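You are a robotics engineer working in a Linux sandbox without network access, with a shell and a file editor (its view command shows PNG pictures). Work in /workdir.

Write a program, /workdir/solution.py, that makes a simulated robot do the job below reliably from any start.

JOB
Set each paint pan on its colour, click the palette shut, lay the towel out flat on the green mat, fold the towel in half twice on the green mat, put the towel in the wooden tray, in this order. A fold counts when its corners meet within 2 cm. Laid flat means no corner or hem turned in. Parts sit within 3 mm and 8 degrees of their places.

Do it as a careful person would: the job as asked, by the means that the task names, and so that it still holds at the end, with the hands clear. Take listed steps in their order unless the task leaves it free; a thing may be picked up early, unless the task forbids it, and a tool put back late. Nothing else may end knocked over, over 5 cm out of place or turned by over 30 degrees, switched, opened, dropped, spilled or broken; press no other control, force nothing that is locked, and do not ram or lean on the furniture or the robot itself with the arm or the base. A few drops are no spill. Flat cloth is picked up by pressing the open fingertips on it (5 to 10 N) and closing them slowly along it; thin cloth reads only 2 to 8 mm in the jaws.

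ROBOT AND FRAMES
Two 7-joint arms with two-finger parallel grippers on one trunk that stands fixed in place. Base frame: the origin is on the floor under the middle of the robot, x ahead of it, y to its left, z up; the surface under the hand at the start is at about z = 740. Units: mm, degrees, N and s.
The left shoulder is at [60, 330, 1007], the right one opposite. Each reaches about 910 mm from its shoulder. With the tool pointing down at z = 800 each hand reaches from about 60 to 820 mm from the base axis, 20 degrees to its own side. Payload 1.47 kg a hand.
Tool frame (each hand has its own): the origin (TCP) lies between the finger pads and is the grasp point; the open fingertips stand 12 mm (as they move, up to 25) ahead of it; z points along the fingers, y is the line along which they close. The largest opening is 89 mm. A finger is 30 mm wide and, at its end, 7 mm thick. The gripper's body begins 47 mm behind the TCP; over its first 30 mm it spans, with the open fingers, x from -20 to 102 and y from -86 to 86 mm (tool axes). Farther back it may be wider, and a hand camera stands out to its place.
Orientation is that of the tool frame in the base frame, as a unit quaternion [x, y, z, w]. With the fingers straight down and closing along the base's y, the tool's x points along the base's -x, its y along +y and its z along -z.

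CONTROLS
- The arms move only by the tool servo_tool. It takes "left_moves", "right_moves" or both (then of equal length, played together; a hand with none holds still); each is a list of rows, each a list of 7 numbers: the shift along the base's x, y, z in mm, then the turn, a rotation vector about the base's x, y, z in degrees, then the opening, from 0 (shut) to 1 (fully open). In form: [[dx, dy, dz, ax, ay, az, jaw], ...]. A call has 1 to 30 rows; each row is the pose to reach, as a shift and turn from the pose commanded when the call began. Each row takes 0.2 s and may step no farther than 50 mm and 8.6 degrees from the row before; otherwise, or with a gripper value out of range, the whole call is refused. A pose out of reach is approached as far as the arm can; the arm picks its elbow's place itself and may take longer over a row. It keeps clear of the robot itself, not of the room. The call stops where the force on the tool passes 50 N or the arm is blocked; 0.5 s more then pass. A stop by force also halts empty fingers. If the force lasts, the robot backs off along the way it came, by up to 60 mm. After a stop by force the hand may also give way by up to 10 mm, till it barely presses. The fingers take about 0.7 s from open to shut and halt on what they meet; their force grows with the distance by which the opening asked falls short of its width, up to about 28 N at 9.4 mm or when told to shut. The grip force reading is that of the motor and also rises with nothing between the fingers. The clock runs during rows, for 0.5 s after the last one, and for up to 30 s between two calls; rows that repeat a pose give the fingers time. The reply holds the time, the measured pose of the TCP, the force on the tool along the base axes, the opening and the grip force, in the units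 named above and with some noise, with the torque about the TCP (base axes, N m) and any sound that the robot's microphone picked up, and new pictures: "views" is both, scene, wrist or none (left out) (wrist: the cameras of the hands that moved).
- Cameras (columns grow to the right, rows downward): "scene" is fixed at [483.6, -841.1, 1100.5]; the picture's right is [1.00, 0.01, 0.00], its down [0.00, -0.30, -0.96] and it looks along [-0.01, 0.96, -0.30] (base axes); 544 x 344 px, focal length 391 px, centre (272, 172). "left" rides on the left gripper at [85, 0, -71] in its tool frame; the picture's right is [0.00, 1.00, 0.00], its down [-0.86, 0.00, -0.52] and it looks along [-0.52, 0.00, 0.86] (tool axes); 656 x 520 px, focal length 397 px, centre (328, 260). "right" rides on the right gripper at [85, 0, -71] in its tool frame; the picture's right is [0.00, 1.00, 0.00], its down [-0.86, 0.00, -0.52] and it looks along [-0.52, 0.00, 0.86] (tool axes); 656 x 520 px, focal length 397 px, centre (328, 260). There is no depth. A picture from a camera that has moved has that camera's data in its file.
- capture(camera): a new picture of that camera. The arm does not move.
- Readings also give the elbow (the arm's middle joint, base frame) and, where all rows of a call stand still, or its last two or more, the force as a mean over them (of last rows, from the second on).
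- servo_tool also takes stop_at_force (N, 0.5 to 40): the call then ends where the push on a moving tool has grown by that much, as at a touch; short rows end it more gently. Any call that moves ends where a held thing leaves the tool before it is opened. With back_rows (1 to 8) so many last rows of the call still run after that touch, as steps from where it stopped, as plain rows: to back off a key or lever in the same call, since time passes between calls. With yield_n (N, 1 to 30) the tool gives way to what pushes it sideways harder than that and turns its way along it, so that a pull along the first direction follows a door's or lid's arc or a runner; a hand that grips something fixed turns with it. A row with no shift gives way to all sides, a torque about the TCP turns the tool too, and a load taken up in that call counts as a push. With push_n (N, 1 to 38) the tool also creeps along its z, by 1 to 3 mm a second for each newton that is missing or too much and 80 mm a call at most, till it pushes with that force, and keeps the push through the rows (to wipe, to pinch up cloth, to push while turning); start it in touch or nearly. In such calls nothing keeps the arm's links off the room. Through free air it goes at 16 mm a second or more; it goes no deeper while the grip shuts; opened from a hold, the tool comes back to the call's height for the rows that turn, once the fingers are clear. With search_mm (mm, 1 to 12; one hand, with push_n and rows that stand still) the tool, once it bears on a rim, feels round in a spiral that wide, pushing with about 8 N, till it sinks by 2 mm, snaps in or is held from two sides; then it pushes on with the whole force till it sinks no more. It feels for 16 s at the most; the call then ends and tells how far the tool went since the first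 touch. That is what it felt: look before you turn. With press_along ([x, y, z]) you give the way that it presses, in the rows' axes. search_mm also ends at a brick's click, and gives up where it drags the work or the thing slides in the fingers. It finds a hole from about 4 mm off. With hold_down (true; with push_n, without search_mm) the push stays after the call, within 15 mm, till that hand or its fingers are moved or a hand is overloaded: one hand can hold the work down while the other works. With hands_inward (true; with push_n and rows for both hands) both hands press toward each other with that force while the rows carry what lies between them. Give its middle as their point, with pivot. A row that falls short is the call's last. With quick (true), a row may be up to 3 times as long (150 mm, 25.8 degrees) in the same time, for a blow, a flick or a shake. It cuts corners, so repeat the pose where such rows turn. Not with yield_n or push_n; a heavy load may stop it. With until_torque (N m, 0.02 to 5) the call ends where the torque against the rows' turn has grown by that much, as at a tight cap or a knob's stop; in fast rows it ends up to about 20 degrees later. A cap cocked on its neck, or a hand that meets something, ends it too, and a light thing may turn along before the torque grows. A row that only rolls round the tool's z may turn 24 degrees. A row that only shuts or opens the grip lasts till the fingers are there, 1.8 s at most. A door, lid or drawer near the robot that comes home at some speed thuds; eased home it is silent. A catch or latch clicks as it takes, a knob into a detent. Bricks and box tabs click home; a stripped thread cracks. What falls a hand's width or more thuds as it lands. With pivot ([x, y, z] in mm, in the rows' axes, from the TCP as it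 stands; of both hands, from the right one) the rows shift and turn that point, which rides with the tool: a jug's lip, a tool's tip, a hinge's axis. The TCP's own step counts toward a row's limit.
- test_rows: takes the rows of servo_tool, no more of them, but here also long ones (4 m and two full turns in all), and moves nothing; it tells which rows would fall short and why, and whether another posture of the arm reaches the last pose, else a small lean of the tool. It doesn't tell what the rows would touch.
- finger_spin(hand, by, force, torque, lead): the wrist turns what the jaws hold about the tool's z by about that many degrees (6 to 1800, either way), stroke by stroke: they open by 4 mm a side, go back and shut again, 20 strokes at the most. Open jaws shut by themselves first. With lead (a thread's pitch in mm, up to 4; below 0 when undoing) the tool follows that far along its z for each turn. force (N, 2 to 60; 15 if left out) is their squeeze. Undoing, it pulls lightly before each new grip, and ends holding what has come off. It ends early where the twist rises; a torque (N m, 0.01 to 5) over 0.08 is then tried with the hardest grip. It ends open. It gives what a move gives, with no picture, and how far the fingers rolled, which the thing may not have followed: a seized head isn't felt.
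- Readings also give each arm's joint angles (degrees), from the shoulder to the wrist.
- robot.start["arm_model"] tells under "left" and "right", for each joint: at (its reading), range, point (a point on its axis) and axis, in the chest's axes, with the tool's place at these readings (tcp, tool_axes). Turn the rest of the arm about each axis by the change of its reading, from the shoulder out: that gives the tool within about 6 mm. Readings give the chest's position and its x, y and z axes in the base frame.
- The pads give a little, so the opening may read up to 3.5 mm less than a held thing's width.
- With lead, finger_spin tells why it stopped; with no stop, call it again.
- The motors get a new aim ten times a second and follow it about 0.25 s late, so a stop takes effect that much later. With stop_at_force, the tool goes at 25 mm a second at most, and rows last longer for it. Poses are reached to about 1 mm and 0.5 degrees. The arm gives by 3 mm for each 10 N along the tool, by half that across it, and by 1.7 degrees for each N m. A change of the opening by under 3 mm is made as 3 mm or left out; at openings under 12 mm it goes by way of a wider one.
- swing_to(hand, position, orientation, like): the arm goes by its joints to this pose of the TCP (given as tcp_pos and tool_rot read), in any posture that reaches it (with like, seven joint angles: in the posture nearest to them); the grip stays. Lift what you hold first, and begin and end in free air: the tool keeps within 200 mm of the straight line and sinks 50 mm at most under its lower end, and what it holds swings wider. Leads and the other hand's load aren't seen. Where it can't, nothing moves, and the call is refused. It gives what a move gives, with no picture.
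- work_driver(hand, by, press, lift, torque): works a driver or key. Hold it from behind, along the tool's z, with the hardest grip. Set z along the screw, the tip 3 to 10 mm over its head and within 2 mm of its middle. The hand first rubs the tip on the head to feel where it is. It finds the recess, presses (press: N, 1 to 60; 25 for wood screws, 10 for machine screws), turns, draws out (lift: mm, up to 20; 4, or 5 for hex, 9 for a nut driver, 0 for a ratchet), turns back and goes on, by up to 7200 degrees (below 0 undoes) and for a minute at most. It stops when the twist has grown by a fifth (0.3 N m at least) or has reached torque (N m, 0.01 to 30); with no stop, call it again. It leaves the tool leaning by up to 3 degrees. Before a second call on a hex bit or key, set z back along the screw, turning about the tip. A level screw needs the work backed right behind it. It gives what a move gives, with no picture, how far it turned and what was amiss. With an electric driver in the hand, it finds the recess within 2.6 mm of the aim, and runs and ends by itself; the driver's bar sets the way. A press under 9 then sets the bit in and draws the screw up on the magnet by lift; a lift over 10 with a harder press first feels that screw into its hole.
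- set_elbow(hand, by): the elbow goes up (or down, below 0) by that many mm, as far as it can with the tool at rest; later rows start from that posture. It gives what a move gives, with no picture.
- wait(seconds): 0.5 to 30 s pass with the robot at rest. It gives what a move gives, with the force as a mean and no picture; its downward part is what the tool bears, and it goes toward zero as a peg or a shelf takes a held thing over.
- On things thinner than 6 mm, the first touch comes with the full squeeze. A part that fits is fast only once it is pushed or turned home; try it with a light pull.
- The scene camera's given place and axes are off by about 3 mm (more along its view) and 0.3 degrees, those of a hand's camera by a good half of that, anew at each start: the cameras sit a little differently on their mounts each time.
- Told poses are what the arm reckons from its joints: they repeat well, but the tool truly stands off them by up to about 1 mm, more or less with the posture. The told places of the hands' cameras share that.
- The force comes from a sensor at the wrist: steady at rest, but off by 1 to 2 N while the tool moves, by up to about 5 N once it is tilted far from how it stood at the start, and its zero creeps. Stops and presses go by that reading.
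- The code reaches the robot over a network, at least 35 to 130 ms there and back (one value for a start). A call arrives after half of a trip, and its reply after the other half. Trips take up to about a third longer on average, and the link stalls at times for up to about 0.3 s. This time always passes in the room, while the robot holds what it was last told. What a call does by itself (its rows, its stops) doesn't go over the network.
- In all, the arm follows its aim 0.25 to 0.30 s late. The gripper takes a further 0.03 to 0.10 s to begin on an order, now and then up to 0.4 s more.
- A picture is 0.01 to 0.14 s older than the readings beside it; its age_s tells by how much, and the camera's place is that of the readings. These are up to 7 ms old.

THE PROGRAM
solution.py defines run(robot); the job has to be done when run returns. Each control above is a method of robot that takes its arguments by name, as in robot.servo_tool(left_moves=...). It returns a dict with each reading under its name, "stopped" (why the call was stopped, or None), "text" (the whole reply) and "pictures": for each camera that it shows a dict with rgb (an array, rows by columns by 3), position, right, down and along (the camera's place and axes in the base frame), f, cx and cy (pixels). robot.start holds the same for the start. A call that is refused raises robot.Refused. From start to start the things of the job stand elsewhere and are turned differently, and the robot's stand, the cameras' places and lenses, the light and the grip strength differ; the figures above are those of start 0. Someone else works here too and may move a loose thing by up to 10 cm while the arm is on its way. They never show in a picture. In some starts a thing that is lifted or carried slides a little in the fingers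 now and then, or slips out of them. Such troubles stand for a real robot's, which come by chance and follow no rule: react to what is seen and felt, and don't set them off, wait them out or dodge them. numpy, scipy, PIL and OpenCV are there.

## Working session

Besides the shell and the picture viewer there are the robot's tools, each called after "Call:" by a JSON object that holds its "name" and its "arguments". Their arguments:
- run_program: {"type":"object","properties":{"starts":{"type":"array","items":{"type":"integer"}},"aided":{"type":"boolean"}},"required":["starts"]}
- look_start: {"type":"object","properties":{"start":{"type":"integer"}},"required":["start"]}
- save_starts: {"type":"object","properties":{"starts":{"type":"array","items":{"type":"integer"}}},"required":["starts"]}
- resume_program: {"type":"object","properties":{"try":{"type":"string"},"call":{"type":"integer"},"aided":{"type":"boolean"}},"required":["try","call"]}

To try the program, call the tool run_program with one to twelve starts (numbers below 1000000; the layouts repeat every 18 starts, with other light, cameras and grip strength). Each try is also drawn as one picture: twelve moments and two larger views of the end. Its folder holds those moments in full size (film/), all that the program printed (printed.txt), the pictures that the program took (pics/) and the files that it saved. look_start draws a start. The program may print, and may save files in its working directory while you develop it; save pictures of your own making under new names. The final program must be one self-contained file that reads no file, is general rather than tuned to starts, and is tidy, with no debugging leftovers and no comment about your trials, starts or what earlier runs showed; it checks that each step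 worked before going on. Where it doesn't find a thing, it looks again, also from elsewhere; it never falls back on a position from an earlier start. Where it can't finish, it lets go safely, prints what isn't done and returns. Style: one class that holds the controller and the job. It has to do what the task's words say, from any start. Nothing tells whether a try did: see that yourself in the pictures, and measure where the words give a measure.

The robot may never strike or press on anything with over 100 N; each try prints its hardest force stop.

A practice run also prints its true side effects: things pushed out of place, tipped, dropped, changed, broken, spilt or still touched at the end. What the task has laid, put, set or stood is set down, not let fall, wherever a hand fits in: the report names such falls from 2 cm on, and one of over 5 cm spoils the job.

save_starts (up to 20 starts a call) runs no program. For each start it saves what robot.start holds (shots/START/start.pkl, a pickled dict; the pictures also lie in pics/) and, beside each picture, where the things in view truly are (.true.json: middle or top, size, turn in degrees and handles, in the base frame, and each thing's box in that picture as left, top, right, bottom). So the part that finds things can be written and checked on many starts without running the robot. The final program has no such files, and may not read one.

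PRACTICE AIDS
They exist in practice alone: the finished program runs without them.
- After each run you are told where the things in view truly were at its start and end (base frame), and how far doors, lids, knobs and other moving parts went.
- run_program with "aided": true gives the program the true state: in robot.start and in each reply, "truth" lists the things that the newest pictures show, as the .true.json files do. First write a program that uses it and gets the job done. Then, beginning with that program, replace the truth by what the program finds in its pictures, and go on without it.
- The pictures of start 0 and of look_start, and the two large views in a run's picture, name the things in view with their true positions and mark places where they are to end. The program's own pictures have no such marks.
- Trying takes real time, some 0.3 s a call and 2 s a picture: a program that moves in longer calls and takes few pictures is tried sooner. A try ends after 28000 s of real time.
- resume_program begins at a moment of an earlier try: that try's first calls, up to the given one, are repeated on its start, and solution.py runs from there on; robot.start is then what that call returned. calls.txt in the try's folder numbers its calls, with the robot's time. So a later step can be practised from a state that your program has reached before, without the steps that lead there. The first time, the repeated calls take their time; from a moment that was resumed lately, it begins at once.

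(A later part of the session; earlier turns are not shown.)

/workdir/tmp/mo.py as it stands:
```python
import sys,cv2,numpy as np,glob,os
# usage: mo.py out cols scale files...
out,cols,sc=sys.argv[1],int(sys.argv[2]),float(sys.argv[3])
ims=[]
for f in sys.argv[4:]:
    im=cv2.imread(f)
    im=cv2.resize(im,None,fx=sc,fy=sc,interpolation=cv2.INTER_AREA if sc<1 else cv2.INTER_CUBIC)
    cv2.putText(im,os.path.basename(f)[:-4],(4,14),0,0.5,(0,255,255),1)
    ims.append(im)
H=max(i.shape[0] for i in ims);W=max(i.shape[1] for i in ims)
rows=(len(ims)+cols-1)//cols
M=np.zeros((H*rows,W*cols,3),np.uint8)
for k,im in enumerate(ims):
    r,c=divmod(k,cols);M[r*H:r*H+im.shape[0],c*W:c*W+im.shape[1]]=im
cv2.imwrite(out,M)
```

View /workdir/tmp/m.png

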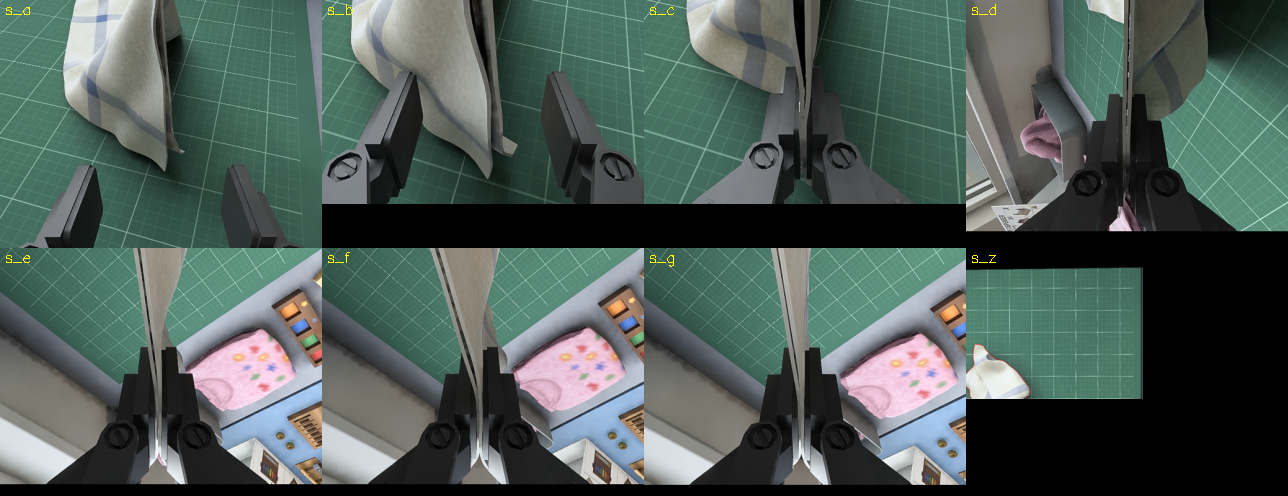

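```bash
cd /workdir && cat mk.sh && cat p0_head.py p1_ctl.py
```

```text
#!/bin/bash
cd /workdir; cat p0_head.py p1_ctl.py $(ls p2_*.py 2>/dev/null) p3_towel.py $(ls p4_*.py 2>/dev/null) dev.py body.py > solution.py; python3 -m py_compile solution.py; date
"""Fill and shut a paint palette, then spread, fold and put away a towel."""
import cv2
import numpy as np
from scipy import ndimage, optimize
from scipy.spatial.transform import Rotation as Rot

HANDS = ('left', 'right')
OTHER = {'left': 'right', 'right': 'left'}
SIDE = {'left': 1.0, 'right': -1.0}
SHOULDER = {'left': np.array([60.0, 330.0, 1007.0]), 'right': np.array([60.0, -330.0, 1007.0])}
FULL = 88.8                                      # largest opening of the jaws
EYE = np.array([85.0, 0.0, -71.0])               # hand camera in the tool frame
GAZE = np.array([-0.515, 0.0, 0.857])            # and the way it looks
TOWEL = (400.0, 300.0)


class Unfinished(Exception):
    """A step of the job could not be done."""


class Mishap(Exception):
    """A try at a step went wrong; the step can be begun again."""


def vec(*values):
    return np.array(values, float)


def unit(v):
    v = np.asarray(v, float)
    return v / max(np.linalg.norm(v), 1e-9)


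def dist(a, b):
    return float(np.linalg.norm(np.asarray(a, float) - b))


def heading(v):
    return float(np.degrees(np.arctan2(v[1], v[0])))


def way(deg):
    return vec(np.cos(np.radians(deg)), np.sin(np.radians(deg)))


def wrap(deg, period=360.0):
    return (deg + period / 2) % period - period / 2


def disc(radius):
    return cv2.getStructuringElement(cv2.MORPH_ELLIPSE, (2 * radius + 1, 2 * radius + 1))


def opened(mask, radius):
    return cv2.morphologyEx(mask.astype(np.uint8), cv2.MORPH_OPEN, disc(radius)) > 0


def closed(mask, radius):
    return cv2.morphologyEx(mask.astype(np.uint8), cv2.MORPH_CLOSE, disc(radius)) > 0


def grown(mask, radius):
    return cv2.dilate(mask.astype(np.uint8), disc(radius)) > 0


def largest(mask):
    labels, count = ndimage.label(mask)
    if count == 0:
        return mask
    return labels == 1 + np.argmax(np.bincount(labels.ravel())[1:])


def axes(pose):
    """Tool axes of a pose [x, y, z, yaw of the camera's side, lean along x, lean along y, opening]."""
    lean = Rot.from_rotvec([pose[5], -pose[4], 0], degrees=True)
    return (lean * Rot.from_euler('z', pose[3], degrees=True)).as_matrix() @ np.diag([1.0, -1.0, -1.0])


def ahead(opening):
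    """How far the fingertips stand ahead of the TCP; they swing on a link as they close."""
    return np.sqrt(55.0 ** 2 - (opening / 2 - 8.9) ** 2) - 30.0


def project(pic, points):
    d = np.asarray(points, float) - pic['position']
    depth = np.maximum(d @ pic['along'], 1.0)
    return np.stack([pic['cx'] + pic['f'] * (d @ pic['right']) / depth,
                     pic['cy'] + pic['f'] * (d @ pic['down']) / depth], -1)


def on_plane(pic, pixels, z):
    px = np.asarray(pixels, float)
    ray = (pic['along'] + (px[..., :1] - pic['cx']) / pic['f'] * pic['right']
           + (px[..., 1:] - pic['cy']) / pic['f'] * pic['down'])
    return (pic['position'] + ray * (z - pic['position'][2]) / ray[..., 2:])[..., :2]


def plan_view(pic, low, high, z, cell=1.0):
    """The picture as it falls on the level plane z: colours, where it is valid, and each cell's place."""
    x, y = np.meshgrid(np.arange(low[0], high[0], cell), np.arange(low[1], high[1], cell), indexing='ij')
    px = project(pic, np.dstack([x, y, np.full_like(x, z)])).astype(np.float32) - 0.5
    rgb = cv2.remap(pic['rgb'].astype(np.float32), px, None, cv2.INTER_LINEAR)
    seen = cv2.remap(pic['clear'].astype(np.uint8), px, None, cv2.INTER_NEAREST) > 0
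    return rgb, seen, np.dstack([x, y])


def chroma(rgb):
    """Log ratios of green to red and of green to blue, which shade leaves alone."""
    log = np.log(np.asarray(rgb, np.float32) + 6.0)
    return np.stack([log[..., 1] - log[..., 0], log[..., 1] - log[..., 2]], -1)


class Job:
    def __init__(self, robot):
        self.robot = robot
        self.state = robot.start
        self.cmd = {hand: self.measured(hand) for hand in HANDS}
        for pose in self.cmd.values():
            pose[6] *= pose[6] > 12
        self.table = 740.0
        self.mat = None
        self.facing = {}

    # ------------------------------------------------------------------ moving

    def measured(self, hand):
        frame = Rot.from_quat(self.state[hand + '_tool_rot']).as_matrix()
        place = np.array(self.state[hand + '_tcp_pos'], float)
        lean = unit(frame[:2, 2]) * np.degrees(np.arccos(np.clip(-frame[2, 2], -1, 1)))
        side = Rot.from_rotvec([lean[1], -lean[0], 0], degrees=True).inv().apply(frame[:, 0])
        guess = heading(place - SHOULDER[hand]) + SIDE[hand] * self.state[hand + '_joint angles'][6]
        return vec(*place, guess + wrap(heading(side) - guess), *lean, self.opening(hand))

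    def opening(self, hand):
        return float(self.state[hand + '_opening'])

    def force(self, hand):
        return np.array(self.state.get(hand + '_mean force', self.state[hand + '_wrist_force']), float)

    def tips(self, hand):
        pose = self.cmd[hand]
        return pose[:3] + axes(pose)[:, 2] * ahead(pose[6])

    @staticmethod
    def reaches(hand, pose):
        along = axes(pose)[:, 2]
        wrist = pose[:3] - 247 * along - SHOULDER[hand]
        return np.linalg.norm(wrist - 76 * unit(wrist - along * (wrist @ along))) < 634

    @staticmethod
    def easy_yaw(hand, xy, yaw):
        """Of the two turns that close along the same line, the one farther from the wrist's stops."""
        out = heading(np.asarray(xy[:2]) - SHOULDER[hand][:2])
        return out + wrap(yaw - out, 180)

    def pose(self, hand, xy, z, yaw=None, jaw=None, lean=(0, 0), give=None):
        """The pose with the fingertips at xy, z. Where reach is short, the tool leans along give."""
        yaw = self.cmd[hand][3] if yaw is None else yaw
        jaw = self.cmd[hand][6] if jaw is None else jaw
        out = unit(np.asarray(xy[:2]) - SHOULDER[hand][:2])
        give = out if give is None else unit(give) * np.sign(out @ give)
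        pose = vec(0, 0, 0, yaw, *lean, jaw)
        for _ in range(80):
            pose[:3] = vec(xy[0], xy[1], z) - axes(pose)[:, 2] * ahead(jaw)
            if self.reaches(hand, pose):
                break
            pose[4:6] += give
        return pose

    def viewpoint(self, hand, eye, target, yaw=0.0, jaw=FULL, above=10.0):
        """The pose whose camera, near eye, has target some degrees above the picture's middle."""
        gaze = Rot.from_euler('y', above, degrees=True).apply(GAZE)
        eye, pose = np.array(eye, float), vec(0, 0, 0, yaw, 0, 0, jaw)
        for _ in range(60):
            for _ in range(8):
                pose[4:6] += np.degrees(unit(target - eye) - axes(pose) @ gaze)[:2]
            pose[:3] = eye - axes(pose) @ EYE
            if self.reaches(hand, pose):
                break
            eye += 8 * unit(SHOULDER[hand] - eye)
        return pose

    def call(self, name, **args):
        self.state = getattr(self.robot, name)(**args)
        return self.state

    def move(self, ways, step=48.0, views=None, **options):
        """Take each hand through its list of poses; tells whether all of them got to the end."""
        ways = {hand: np.atleast_2d(np.array(poses, float)) for hand, poses in ways.items()}
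        count = max(len(poses) for poses in ways.values())
        last = {hand: self.cmd[hand] for hand in ways}
        path = {hand: [] for hand in ways}
        for k, length in enumerate(np.broadcast_to(step, count)):
            goal = {hand: poses[min(k, len(poses) - 1)] for hand, poses in ways.items()}
            rows = max(max(dist(goal[h][:3], last[h][:3]) / length, dist(goal[h][3:6], last[h][3:6]) / 8.0)
                       for h in ways)
            rows = max(1, int(np.ceil(rows - 1e-6)))
            for hand in ways:
                path[hand] += list(np.linspace(last[hand], goal[hand], rows + 1)[1:])
            last = goal
        while True:
            size = min(30, *(len(poses) for poses in path.values()))
            while any(dist(p[3:6], self.cmd[h][3:6]) > 170 for h in path for p in path[h][:size]):
                size -= 1
            part = {hand: poses[:size] for hand, poses in path.items()}
            path = {hand: poses[size:] for hand, poses in path.items()}
            final = not any(len(poses) for poses in path.values())
            if not self.play(part, **options, **({'views': views} if views and final else {})):
                return False
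            if final:
                return True

    def play(self, part, **options):
        rows = {}
        for hand, poses in part.items():
            back = axes(self.cmd[hand]).T
            rows[hand + '_moves'] = [
                [float(v) for v in (*(p[:3] - self.cmd[hand][:3]),
                                    *Rot.from_matrix(axes(p) @ back).as_rotvec(degrees=True),
                                    np.clip(p[6] / FULL, 0, 1))] for p in poses]
        reply = self.call('servo_tool', **rows, **options)
        whole = not reply['stopped'] and 'out of reach' not in reply['text']
        for hand, poses in part.items():
            self.cmd[hand] = poses[-1].copy()
            if not whole or 'push_n' in options:
                self.cmd[hand][:6] = self.measured(hand)[:6]
        return whole

    def untwist(self, hand):
        """With the hand high in free air, bring the elbow back into the arm's plane."""
        joints = self.state[hand + '_joint angles']
        if abs(joints[2]) > 40:
            out = heading(self.cmd[hand][:2] - SHOULDER[hand][:2])
            try:
                self.call('swing_to', hand=hand, position=self.state[hand + '_tcp_pos'],
                          orientation=self.state[hand + '_tool_rot'], like=[out, 0, 0, 110, 0, 70, joints[6]])
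            except self.robot.Refused:
                return
            self.cmd[hand][:6] = self.measured(hand)[:6]

    def shifted(self, hand, dx=0.0, dy=0.0, dz=0.0, jaw=None):
        pose = self.cmd[hand] + vec(dx, dy, dz, 0, 0, 0, 0)
        pose[6] = pose[6] if jaw is None else jaw
        return pose

    def pause(self, hands, rows=2, views=None):
        self.move({hand: [self.cmd[hand]] * rows for hand in hands}, views=views)

    # ------------------------------------------------------------------ seeing

    def picture(self, hand):
        """The hand camera's picture from where the hand is now, with its own fingers masked."""
        pictures = self.state.get('pictures') or {}
        pic = dict(pictures[hand] if hand in pictures else self.robot.capture(camera=hand)['pictures'][hand])
        for key in ('position', 'right', 'down', 'along'):
            pic[key] = np.array(pic[key], float)
        pic['clear'] = self.finger_mask(pic, self.opening(hand))
        return pic

    @staticmethod
    def finger_mask(pic, opening):
        lens = dict(pic, position=EYE, right=vec(0, 1, 0), down=np.cross(GAZE, [0, 1, 0]), along=GAZE)
        clear = np.ones(pic['rgb'].shape[:2], np.uint8)
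        half, end = opening / 2, ahead(opening)
        for sign in (-1, 1):
            for solid in ([(16, half - 1, end + 1), (16, half + 8, end + 1), (16, half - 1, end - 50), (16, half + 8, end - 50)],
                          [(16, half, end - 19), (16, half + 12, end - 19), (16, half, end - 50), (16, half + 13, end - 50)],
                          [(15, half + 2, end - 42), (15, half + 18, end - 44), (15, 14, -66), (15, 42, -66)]):
                points = [(s * x, sign * y, z) for x, y, z in solid for s in (-1, 1)]
                cv2.fillConvexPoly(clear, cv2.convexHull(project(lens, points).astype(np.int32)), 0)
        clear[[0, -1]] = 0
        clear[:, [0, -1]] = 0
        return clear > 0
```

```bash
cd /workdir && cat p3_towel.py dev.py body.py; cat tmp/sn.sh
```

```text
    # ------------------------------------------------------------------ the mat and the towel on it

    @staticmethod
    def green(rgb):
        """Where a plan view shows the mat, grid lines included."""
        tint = chroma(cv2.blur(rgb, (3, 3)))
        sure = (tint[..., 0] > 0.25) & (tint[..., 0] < 0.65) & (tint[..., 1] > 0.0) & (tint[..., 1] < 0.3)
        u, v = np.median(tint[sure], axis=0) if sure.sum() > 300 else (0.42, 0.12)
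        mat = (tint[..., 0] > 0.55 * u) & (tint[..., 1] > v - 0.17)
        return ~opened(~mat, 2)

    def find_mat(self):
        for eye in ((450, 280, 1270), (450, 180, 1270), (450, 400, 1270)):
            self.move({'left': self.viewpoint('left', eye, vec(eye[0] + 30, eye[1], self.table), above=0)},
                      views='wrist')
            rgb, seen, xy = plan_view(self.picture('left'), (100, -400), (950, 900), self.table + 2, 2.0)
            mat = largest(opened(self.green(rgb) & seen, 8))
            if mat.sum() < 100:
                continue
            box = cv2.minAreaRect(xy[mat].astype(np.float32))
            if min(box[1]) > 560 and max(box[1]) < 650:
                self.mat = cv2.boxPoints(box).astype(float)
                self.mat_low, self.mat_high = self.mat.min(0), self.mat.max(0)
                self.cloth_z = self.table + 2.0
                return
        raise Unfinished('the green mat was not found')

    def on_mat(self, xy, margin):
        inside = np.ones(xy.shape[:-1], bool)
        middle = self.mat.mean(0)
        for a, b in zip(self.mat, np.roll(self.mat, 1, 0)):
            inside &= (xy - a) @ unit(middle - (a + b) / 2) > margin
        return inside

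    def cloth_view(self, hand, low=None, high=None, lift=2.0):
        """Cloth seen on the mat from a hand: its mask, the mask of bare mat, and each cell's place."""
        low, high = (self.mat_low, self.mat_high) if low is None else (low, high)
        rgb, seen, xy = plan_view(self.picture(hand), low, high, self.cloth_z + lift)
        seen &= self.on_mat(xy, 5)
        green = self.green(rgb)
        cloth = largest(closed(opened(seen & ~green, 3), 2))
        cloth = ndimage.binary_fill_holes(cloth)
        self.show(rgb, cloth, seen)
        return cloth, seen & ~cloth, xy

    @staticmethod
    def corner_at(cloth, xy, point):
        """The way into the cloth at a point of its outline, and the angle that the outline makes there."""
        near = cloth & (np.linalg.norm(xy - point, axis=-1) < 45)
        return unit(xy[near].mean(0) - point), 360.0 * near.sum() / (np.pi * 45 ** 2)

    def points_of(self, cloth, bare, xy):
        """The pointed places of the cloth's outline that have bare mat round them, sharpest first."""
        known = (cloth | bare).astype(np.float32)
        window = disc(40).astype(np.float32)
        angle = 360 * cv2.filter2D(cloth.astype(np.float32), -1, window, borderType=cv2.BORDER_CONSTANT) / window.sum()
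        clear = cv2.erode(known, disc(6), borderValue=0) > 0
        rim = cloth & grown(bare, 1) & clear & (angle < 135)
        found = []
        for k in np.argsort(angle[rim]):
            point = xy[rim][k]
            if all(dist(point, other[0]) > 60 for other in found):
                found.append((point, *self.corner_at(cloth, xy, point)))
        return found

    @staticmethod
    def outline(cloth, xy):
        """The four-sided figure that fits the cloth's edge, and how far the edge strays from it."""
        if cloth.sum() < 5000:
            return None, np.inf
        contour = max(cv2.findContours(cloth.astype(np.uint8), cv2.RETR_EXTERNAL, cv2.CHAIN_APPROX_NONE)[0], key=len)
        edge = xy[contour[:, 0, 1], contour[:, 0, 0]]
        quad = cv2.boxPoints(cv2.minAreaRect(edge.astype(np.float32))).astype(float)
        for band in (25, 10, 5):
            lines = []
            for a, b in zip(quad, np.roll(quad, -1, 0)):
                along = unit(b - a)
                run, off = (edge - a) @ along, (edge - a) @ (along[1], -along[0])
                near = edge[(abs(off) < band) & (run > 15) & (run < dist(a, b) - 15)]
                if len(near) < 40:
                    return quad, np.inf
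                lines.append(cv2.fitLine(near.astype(np.float32), cv2.DIST_L1, 0, 0.01, 0.01).ravel())
            quad = np.array([p[2:] + p[:2] * np.linalg.solve(np.stack([p[:2], -q[:2]], 1), q[2:] - p[2:])[0]
                             for p, q in zip(np.roll(lines, 1, 0), lines)], float)
        stray = max(abs(cv2.pointPolygonTest(quad.astype(np.float32), tuple(map(float, p)), True)) for p in edge[::3])
        stray = max(stray, *(np.linalg.norm(edge - corner, axis=1).min() for corner in quad))
        middle = quad.mean(0)
        return np.array(sorted(quad, key=lambda p: heading(p - middle))), stray

    def survey(self, middle):
        self.move({'left': self.viewpoint('left', vec(middle[0] - 60, middle[1], self.cloth_z + 470),
                                          vec(*middle, self.cloth_z)),
                   'right': self.pose('right', (420, self.mat_low[1] - 230), 980, -45)}, views='wrist')
        return self.cloth_view('left')

    # ------------------------------------------------------------------ handling cloth

    def flush(self, hand, point, z, yaw, jaw):
        """The pose that has both fingertips on the level z."""
        pose = self.pose(hand, point, z, yaw, jaw, give=way(yaw))
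        pose[2] += 15 * abs(axes(pose)[2, 0])
        return pose

    def pinch(self, grips, span=46.0, z=None, press=8.0):
        """Press the open fingertips on the cloth on both sides of a point and close them slowly along it."""
        level = {hand: self.cloth_z if z is None else z for hand in grips}

        def pose(hand, jaw, height=0.0, rub=0.0):
            point, yaw = grips[hand]
            return self.flush(hand, point + rub * way(yaw), level[hand] + height, yaw, jaw)

        self.move({hand: [pose(hand, span, 50), pose(hand, span, 14), pose(hand, span, 5)] + [pose(hand, span)] * 3
                   for hand in grips}, step=[48] + [30] * 5)
        for hand in grips:
            level[hand] -= np.clip(0.3 * (press - self.force(hand)[2]), -6, 6)
        jaws = (*np.linspace(span, 13, int(span / 9)), 0, 0, 0)
        self.move({hand: [pose(hand, jaw, rub=0.6 * (-1) ** k) for k, jaw in enumerate(jaws)] for hand in grips})

    def slide(self, strokes, press=4.0):
        """Press the shut fingertips on the cloth and draw it along, from the first point of a stroke to the second."""
        level = {hand: self.cloth_z for hand in strokes}
        yaws = {hand: self.easy_yaw(hand, a, heading(b - a) + 90) for hand, (a, b) in strokes.items()}
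        if len(strokes) == 2:
            yaws = {hand: SIDE[hand] * 90 + wrap(yaw - 90, 180) for hand, yaw in yaws.items()}
        leans = {hand: max((self.pose(hand, p, self.cloth_z, yaws[hand], 0)[4:6] for p in stroke), key=np.linalg.norm)
                 for hand, stroke in strokes.items()}

        def pose(hand, end, height=0.0):
            pose = self.pose(hand, strokes[hand][end], level[hand] + height, yaws[hand], 0, leans[hand])
            pose[2] += abs(axes(pose)[2, :2]) @ (15, 7)
            return pose

        self.move({hand: [pose(hand, 0, 60), pose(hand, 0, 14), pose(hand, 0, 5)] + [pose(hand, 0)] * 3
                   for hand in strokes}, step=[48] + [30] * 5)
        for hand in strokes:
            level[hand] -= np.clip(0.3 * (press - self.force(hand)[2]), -6, 4)
        self.move({hand: [pose(hand, 0), pose(hand, 1), pose(hand, 1), pose(hand, 1, 45)] for hand in strokes},
                  step=[16, 16, 16, 30])

    def carry(self, ways, **options):
        """Move with cloth in the shut jaws, and make sure that it is still there."""
        self.move(ways, **options)
        if any(self.cmd[hand][6] == 0 and self.opening(hand) < 0.7 for hand in ways):
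            raise Mishap('the towel slipped out')

    def let_go(self, hands, jaw=44.0):
        self.move({hand: [self.shifted(hand, dz=1.5, jaw=jaw), self.shifted(hand, dz=3, jaw=jaw),
                          self.shifted(hand, dz=70, jaw=jaw)] for hand in hands}, step=36)

    def take_corner(self, hand, point, inward):
        """Look at a corner from close by and pinch a pleat across it, well clear of its tip."""
        yaw = self.easy_yaw(hand, point, heading(inward) + 90)
        self.move({hand: self.flush(hand, point + 30 * inward, self.cloth_z + 90, yaw, 46)}, views='wrist')
        found = [p for p in self.points_of(*self.cloth_view(hand, point - 130, point + 130)) if dist(p[0], point) < 60]
        print('corner', hand, point.round(), inward.round(2), found)
        if not found:
            raise Mishap('the corner is not where it was seen')
        point, inward, _ = min(found, key=lambda p: dist(p[0], point))
        yaw += wrap(heading(inward) + 90 - yaw, 180)
        self.pinch({hand: (point + 44 * inward, yaw)})
        self.facing[hand] = wrap(yaw - heading(inward))
        self.carry({hand: self.shifted(hand, dz=40)})

    def trail(self, hand):
        """Hang the towel from one hand and draw its lowest tip out on the mat; returns the tip and the way in."""
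        free, side = OTHER[hand], SIDE[hand]
        start = vec(self.mat_low[0] + 240, max(self.mat_low[1], -80) + (30 if hand == 'left' else 250))
        top = 510.0
        if self.cmd[free][6] == 0:
            self.carry({hand: self.pose(hand, start, self.cloth_z + 400),
                        free: self.pose(free, start - (0, side * 190), self.cloth_z + 270)})
            self.move({free: self.shifted(free, jaw=FULL)})
        watch = self.viewpoint(free, vec(start[0] - 30, start[1] - side * 310, self.cloth_z + 400),
                               vec(start[0], start[1] + side * 90, self.cloth_z), above=0)
        self.carry({hand: [self.pose(hand, start, self.cloth_z + top)] * 4, free: watch}, views='wrist')
        cloth, bare, xy = self.cloth_view(free)
        eye = self.picture(free)['position']
        length = 300.0
        if cloth.sum() > 300:
            seen_at = xy[cloth][np.argmax(-side * xy[cloth][:, 1])]
            share = (start[1] - eye[1]) / (seen_at[1] - eye[1])
            length = float(np.clip(top - (eye[2] - self.cloth_z) * (1 - share), 200, 480))
        print('length', length)
        for _ in range(3):
            path = [(0, 25), (70, -20), (230, -160), (280, -170)]
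            self.carry({hand: [self.pose(hand, start + (0, side * s), self.cloth_z + max(length + h, 50))
                               for s, h in path]}, step=40)
            cloth, bare, xy = self.cloth_view(free)
            if cloth.sum() > 300:
                tip = xy[cloth][np.argmax(-side * xy[cloth][:, 1])]
                print('tip', tip, self.tips(hand), self.corner_at(cloth, xy, tip))
                if side * (self.tips(hand)[1] - tip[1]) > 170:
                    return tip, self.corner_at(cloth, xy, tip)[0]
            self.carry({hand: self.pose(hand, start, self.cloth_z + length + 25)})
            length -= 70
        raise Mishap('no corner of the towel came to lie on the mat')

    def abreast(self, right, span, height, inward):
        """Poses of both hands side by side, each turned so that the cloth leaves it the given way."""
        poses = {}
        for hand in HANDS:
            point = right + (0, span * (hand == 'left'))
            out = heading(point - SHOULDER[hand][:2])
            yaw = out + wrap(inward * -SIDE[hand] + self.facing[hand] - out)
            poses[hand] = self.pose(hand, point, self.cloth_z + height, yaw)
        return poses

    def stretch(self, right, span, height, inward):
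        """Raise both hands and part them until the cloth between them is taut; returns their distance."""
        while span < 450:
            self.carry({hand: [pose] * 3 for hand, pose in self.abreast(right, span, height, inward).items()})
            pull = (self.force('right') - self.force('left'))[1] / 2
            print('stretch', span, pull)
            if pull > 0.6:
                return span - min(3 * pull, 8)
            span += 10 if pull > 0.3 else 16
        return span

    def lay(self, right, span, drop, inward):
        """Lay the sheet that hangs between the hands down so that it trails from them the given way."""
        back = np.sign(way(inward)[0] + 1e-3 * (inward < 90) - 1e-3 * (inward >= 90))
        path = [(drop + 85, drop + 30), (drop - 35, drop - 45), (70, 55), (15, 25), (0, 5)]
        poses = [self.abreast(right + (back * s, 0), span, h, inward) for s, h in path]
        self.carry({hand: [pose[hand] for pose in poses] for hand in HANDS}, step=36)

    # ------------------------------------------------------------------ spreading the towel

    def spread(self, hand):
        """From any hold on the towel: find two opposite corners, then a long hem, and lay the towel down by it."""
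        y = max(self.mat_low[1] + 75, 20)
        for turn in range(5):
            self.take_corner(OTHER[hand], *self.trail(hand))
            hand = OTHER[hand]
            if turn:
                span = self.stretch(vec(290, y), 300, 275, 90)
                if span > 335:
                    break
        else:
            raise Mishap('no two opposite corners were found')
        self.lay(vec(600, y), span, 235, 90)
        self.let_go(['left'])
        self.move({'left': self.viewpoint('left', vec(420, y + 260, self.cloth_z + 470), vec(480, y + 260, self.cloth_z))},
                  views='wrist')
        points = [p for p in self.points_of(*self.cloth_view('left')) if p[0][0] < 480 and 270 < dist(p[0], (600, y)) < 420]
        print(points)
        if not points:
            raise Mishap('the corner at the end of the long hem is hidden')
        self.take_corner('left', *max(points, key=lambda p: dist(p[0], (600, y)))[:2])
        self.carry({'left': self.pose('left', (540, y + 270), 900), 'right': self.pose('right', (600, y), 900)})
        span = self.stretch(vec(650, y), 270, 310, 45)
        self.lay(vec(305, y), span, 260, 45)
        self.let_go(HANDS)
        return y

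import time, pickle
def show(self, rgb, mask, seen=None):
    im = np.clip(rgb[:, :, ::-1], 0, 255).astype(np.uint8).copy()
    if seen is not None: im[~seen] //= 2
    cs, _ = cv2.findContours(mask.astype(np.uint8), cv2.RETR_LIST, cv2.CHAIN_APPROX_NONE)
    cv2.drawContours(im, cs, -1, (0, 0, 255), 1)
    self.shown = getattr(self, 'shown', 0) + 1
    cv2.imwrite(f'v{self.shown:02d}_{self.ncall}.png', im[::-1, ::-1])
def truth(r):
    for t in r.get('truth', []):
        if t['name'] == 'towel':
            print('    TOWEL', np.array(t['own_corners'], int).tolist(), t['lies_open'], t['top_z'])
            return np.array(t['own_corners'])
def call(self, name, **kw):
    t = time.time(); c0 = self.state['clock']
    self.state = r = getattr(self.robot, name)(**kw)
    self.ncall += 1
    notes = [l for l in r['text'].split('\n') if not l.startswith(('left_', 'right_', 'chest', 'clock', 'left joints', 'right joints'))]
    print(f"[{self.ncall} {name[:5]} t={r['clock']} +{r['clock']-c0:.1f} real {time.time()-t:.0f}]", *[f"{h[0]} {' '.join(f'{v:g}' for v in self.measured(h).round(1))} F{np.round(self.force(h),1).tolist()} g{r[h+'_finger_force']:.0f} q{[int(r[h+'_joint angles'][i]) for i in (0,1,2,6)]}".replace(', ',',') for h in HANDS if h + '_moves' in kw or kw.get('hand') == h], *notes)
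    if r.get('pictures'): self.T = truth(r)
    return r
Job.show = show; Job.call = call; Job.ncall = 0
def known_mat(j, cx, cy):
    j.mat = np.array([[-1, -1], [-1, 1], [1, 1], [1, -1]]) * 300.0 + (cx, cy)
    j.mat_low, j.mat_high = j.mat.min(0), j.mat.max(0); j.cloth_z = 742.0
def gaps(j):
    T = j.T[:, :2]
    print('   GAPS', [round(dist(T[a], T[b])) for a, b in ((0, 3), (1, 2), (0, 1), (2, 3), (0, 2), (1, 3))])
def snap(j, hand, tag, target, r=110, flip=False):
    pic = j.picture(hand)
    u, v = project(pic, target).astype(int)
    im = cv2.copyMakeBorder(pic['rgb'][:, :, ::-1].copy(), 300, 300, 300, 300, 0)
    im = im[v + 300 - r:v + 300 + r, u + 300 - int(1.3 * r):u + 300 + int(1.3 * r)]
    cv2.imwrite(f's_{tag}.png', im[::-1, ::-1] if flip else im)
def rep(j, tag, u, n):
    print('   UN', tag, (j.T[:, :2] @ u).round().astype(int).tolist(), (j.T[:, :2] @ n).round().astype(int).tolist(), j.T[:, 2].astype(int).tolist())
def halves(j, q):
    order = np.argsort(q @ way(45))
    return q[order[:2]].mean(0), q[order[2:]].mean(0)
def gaps3(j):
    T = j.T
    print('   GAPS3', [round(dist(T[a], T[b])) for a, b in ((0, 3), (1, 2), (0, 1), (2, 3), (0, 2), (1, 3))])
UP = vec(0, 0, 1)
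def way3(a): return vec(*way(a), 0)
def aimed(tip, z, x, jaw, near):
    lean = unit(z[:2]) * np.degrees(np.arccos(np.clip(-z[2], -1, 1)))
    side = Rot.from_rotvec([lean[1], -lean[0], 0], degrees=True).inv().apply(x)
    return vec(*(tip - z * ahead(jaw)), near + wrap(heading(side) - near), *lean, jaw)
def cs(d): return np.cos(np.radians(d)), np.sin(np.radians(d))
def hem_frame(a, th, ph):
    u, n = way3(a), way3(a + 90)
    c, s = cs(th); w, m = c * u - s * UP, s * u + c * UP
    c, s = cs(ph)
    return w, c * n - s * m, s * n + c * m
def ends(O, a, th, ph, bS=0, bC=0, span=105, deep=4):
    w, h, m = hem_frame(a, th, ph)
    c, s = cs(bS); R = aimed(O, c * h - s * m, w, 0, a)
    c, s = cs(bC); L = aimed(O + span * h + deep * w, c * w - s * m, -h, 0, a - 45)
    return {'right': R, 'left': L}

def fold1(j, q, A, ang=15):
    R, L = (q[0] + q[1]) / 2, (q[2] + q[3]) / 2
    u = unit(L - R)
    a0 = heading(u)
    R, L = R + 16 * u, L - 16 * u
    j.pinch({'right': (R, a0), 'left': (L, a0)})
    half = dist(R, L) / 2 + 1.5
    mid = (R + L) / 2
    def both(c, ang, h, lean=0):
        u = way(ang)
        return {k: j.pose(k, c + SIDE[k] * half * u, j.cloth_z + h, ang, lean=lean * way(ang + 90), give=way(ang + 90)) for k in HANDS}
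    n = way(ang + 90)
    S = A + half * way(ang)
    def go(P, **kw):
        j.carry({h: [p[h] for p in P] for h in HANDS}, views='scene', **kw)
        gaps3(j)
    go([both(mid, a0, 60), both(mid, a0, 155), both(mid, a0, 155)] + [both(S + 165 * n, ang, 155, 25)] * 3, step=30)
    go([both(S + 130 * n, ang, 120, 25), both(S + 35 * n, ang, 30, 30), both(S, ang, 9, 30)], step=22)
    j.let_go(['left'], 22)

def fold2(j, A, a, F, a2):
    u, n = way3(a), way3(a + 90)
    O = vec(*A, 742) + 75 * u + 155 * UP
    th = 18
    w, h, m = hem_frame(a, th, 90)
    hem = O - 16 * w + 105 * unit(h - 0.8 * UP)
    def C(depth, jaw, side=0, up=0):
        w2 = hem_frame(a, 25, 90)[0]
        return aimed(hem + side * n + up * UP + (depth + ahead(jaw) - ahead(0)) * w2, w2, np.cross(w2, n), jaw, a)
    j.move({'left': [j.pose('left', (560, A[1] + 260), 950, a, 60), C(-70, 60, 130, 40)],
            'right': [aimed(vec(*A, 742) + 20 * u + 80 * UP, unit(0.3 * n - UP), u, 0, a), ends(O, a, th, 90)['right']]}, step=[48, 30])
    j.move({'left': [C(-60, 60)] * 3}, views='both'); gaps3(j)
    print('hem', hem.round(), [((c - O) @ np.array([u, n, UP]).T).round() for c in j.T])
    snap(j, 'left', 'a', hem, 200)
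    j.move({'left': [C(22, 60)] * 2}, step=25, views='wrist')
    snap(j, 'left', 'b', hem, 200)
    j.move({'left': [C(22, 30), C(22, 0), C(22, 0)]}, views='both'); gaps3(j)
    snap(j, 'left', 'c', hem, 200)
    Fl = axes(j.cmd['left']); print('in left', [((c - j.tips('left')) @ Fl).round() for c in j.T])
    def go(P, tag, **kw):
        j.carry({k: [p[k] for p in P] for k in HANDS}, views='both', **kw); gaps3(j)
        Fl = axes(j.cmd['left']); print('in left', [((c - j.tips('left')) @ Fl).round() for c in j.T])
        snap(j, 'left', tag, j.tips('left'), 200)
    go([ends(O + (15 * t) * u - 25 * t * UP, a, 22 + 15 * t, 90 * (1 - t), bS=25 * t) for t in np.linspace(0.1, 1, 10)], 'd', step=25)
    F = vec(*F, 742); u2 = way3(a2)
    top = O + 130 * u + 250 * UP
    P = [ends(O + (15 + 115 * t) * u + (-25 + 275 * t) * UP, a, 37 + 53 * t, 0, bS=25 * (1 - t)) for t in np.linspace(0.1, 1, 10)]
    start = F - 26 * u2 + 405 * UP
    P += [ends(top + t * (start - top), a + t * (a2 - a), 90, 0) for t in np.linspace(0.1, 1, 12)]
    go(P + P[-1:] * 4, 'e', step=30)
    Z = lambda s, z, th, b=0: ends(F + s * u2 + z * UP, a2, th, 0, bS=b, bC=max(0, 42 - th))
    go([Z(-26, 388, 90), Z(0, 368, 90), Z(200, 175, 90), Z(210, 162, 90)], 'f', step=24)
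    print('B', [((c - F) @ np.array([u2, way3(a2 + 90), UP]).T).round() for c in j.T])
    go([Z(150, 160, 75), Z(70, 125, 55, 15), Z(15, 60, 30, 35), Z(0, 15, 0, 45)], 'g', step=20)
    print('B', [((c - F) @ np.array([u2, way3(a2 + 90), UP]).T).round() for c in j.T])
    ways = {}
    for k in HANDS:
        o = j.shifted(k, jaw=13); back = -vec(*unit(o[4:6]), 0, 0, 0, 0, 0); up = vec(0, 0, 1, 0, 0, 0, 0)
        ways[k] = [o, o, o + 35 * back + 8 * up, o + 60 * back + 90 * up]
    j.move(ways, step=[20, 20, 15, 40])

def run(robot):
    j = Job(robot)
    known_mat(j, 490, 305); j.ncall = 48
    j.T = truth(robot.start)
    q, st = j.outline(*j.cloth_view('left')[::2]); print(q.round(), st)
    for h in HANDS: j.untwist(h)
    A = vec(365, 135)
    fold1(j, q, A)
    fold2(j, A, 15, (375, 282), -45)
    j.survey((470, 260)); gaps3(j)
#!/bin/bash
# sn.sh run cols scale : montage of snaps + last survey
cd /workdir; d=$(ls -d runs/$1_*|head -1)
python3 -c "
import cv2,glob
fs=[f for f in sorted(glob.glob('$d/v*')) if cv2.imread(f).shape[0]>500]
if fs: cv2.imwrite('$d/s_z.png',cv2.resize(cv2.imread(fs[-1])[60:400,200:600],(286,243),interpolation=cv2.INTER_AREA))"
python3 tmp/mo.py tmp/m.png ${2:-3} ${3:-1.1} $d/s_*.png
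```

```bash
cd /workdir && cp body.py tmp/body043.py && sed -n 50,64p runs/043_start0/calls.txt | cut -c1-200; grep -n "^\[5[5-9]\|^\[6[01]\|in left\|hem" runs/043_start0/printed.txt | cut -c1-330
```

```text
50 121.8 s servo_tool
51 124.0 s servo_tool
52 128.9 s servo_tool
53 132.0 s servo_tool
54 133.6 s servo_tool
55 139.2 s servo_tool
56 141.1 s servo_tool
57 142.9 s servo_tool
58 145.0 s servo_tool
59 149.7 s servo_tool
60 156.4 s servo_tool
61 161.1 s servo_tool
62 162.0 s servo_tool
63 162.9 s servo_tool
64 166.3 s servo_tool
16:[55 servo t=139.2 +5.6 real 26] l 365 287.9 903.5 15.1 45.2 12.1 60 F[-1.1,-0.2,-0.6] g0 q[44,-63,-34,92] r 434.1 152 906.4 15.1 -15.1 -1.2 2.4 F[-0.3,0.1,-0.6] g28 q[46,40,2,31] left hand out of reach, approached as far as the arm can: row 15 (row 15: joint 4 at its end (1 is at the shoulder); short by 30.0 mm and 6.0 degree
17:[56 servo t=141.1 +1.9 real 9] l 331.6 125.3 834.1 15.3 62.8 17 60 F[-1.5,-1.1,-1.3] g0 q[77,0,-6,158]
20:hem [405. 146. 799.] [array([ 292.,  133., -151.]), array([ -33.,  -20., -138.]), array([ -49.,   -3., -141.]), array([ 289.,  134., -150.])]
21:[57 servo t=142.9 +1.8 real 8] l 403.7 145.8 799.7 15.3 62.8 17 60 F[-1.7,-0.6,-1.3] g0 q[68,11,-13,165]
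23:[58 servo t=145.0 +2.1 real 12] l 403.6 145.8 799.7 15.3 62.8 17 2.4 F[-1.8,-0.7,-1.3] g28 q[68,11,-13,165]
26:in left [array([  86., -136.,  287.]), array([-45.,   8., -23.]), array([-45.,  -6., -23.]), array([  86., -137.,  284.])]
27:[59 servo t=149.7 +4.7 real 36] l 409.4 251 885.3 -75.2 51.7 13.2 2.4 F[2.5,-10.7,-2.5] g28 q[48,-31,-27,36] r 456.9 146.4 882.7 -8.7 -36.3 60.7 2.4 F[-4.1,10.2,1.4] g28 q[14,42,20,0]
30:in left [array([-24., -64., 288.]), array([-27.,  22., -30.]), array([-38.,  -4., -28.]), array([-26., -63., 285.])]
31:[60 servo t=156.4 +6.7 real 44] l 493.3 331.7 1166.2 -101 -0.1 -0.4 2.4 F[-2.1,-10.1,-1.7] g28 q[78,-16,-64,-88] r 468.4 218.1 1150.5 -100.3 16.5 88.7 2.4 F[2.7,10.1,1.6] g28 q[15,11,32,43]
32:[61 servo t=161.1 +4.7 real 25] l 438.6 366.1 1165.9 -130.6 -0.3 -0.1 2.4 F[-7.3,-9.7,-2.3] g28 q[73,-34,-51,-109] r 368.8 271.7 1149.6 -127.7 55.2 71.3 2.4 F[6.8,9.6,2.0] g28 q[138,46,-88,50] right hand out of reach, approached as far as the arm can: row 12 (row 12: the arm would meet the robot's body; short by 11.0 mm and 2
35:in left [array([-35., -21., 355.]), array([-39.,  14., -32.]), array([-42.,  -6., -26.]), array([-16., -19., 350.])]
39:in left [array([-37., -16., 355.]), array([-39.,  13., -31.]), array([-41.,  -6., -26.]), array([-20., -17., 351.])]
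44:in left [array([-11.,   3., 359.]), array([-40.,  13., -31.]), array([-41.,  -6., -26.]), array([ 12.,   5., 354.])]
```

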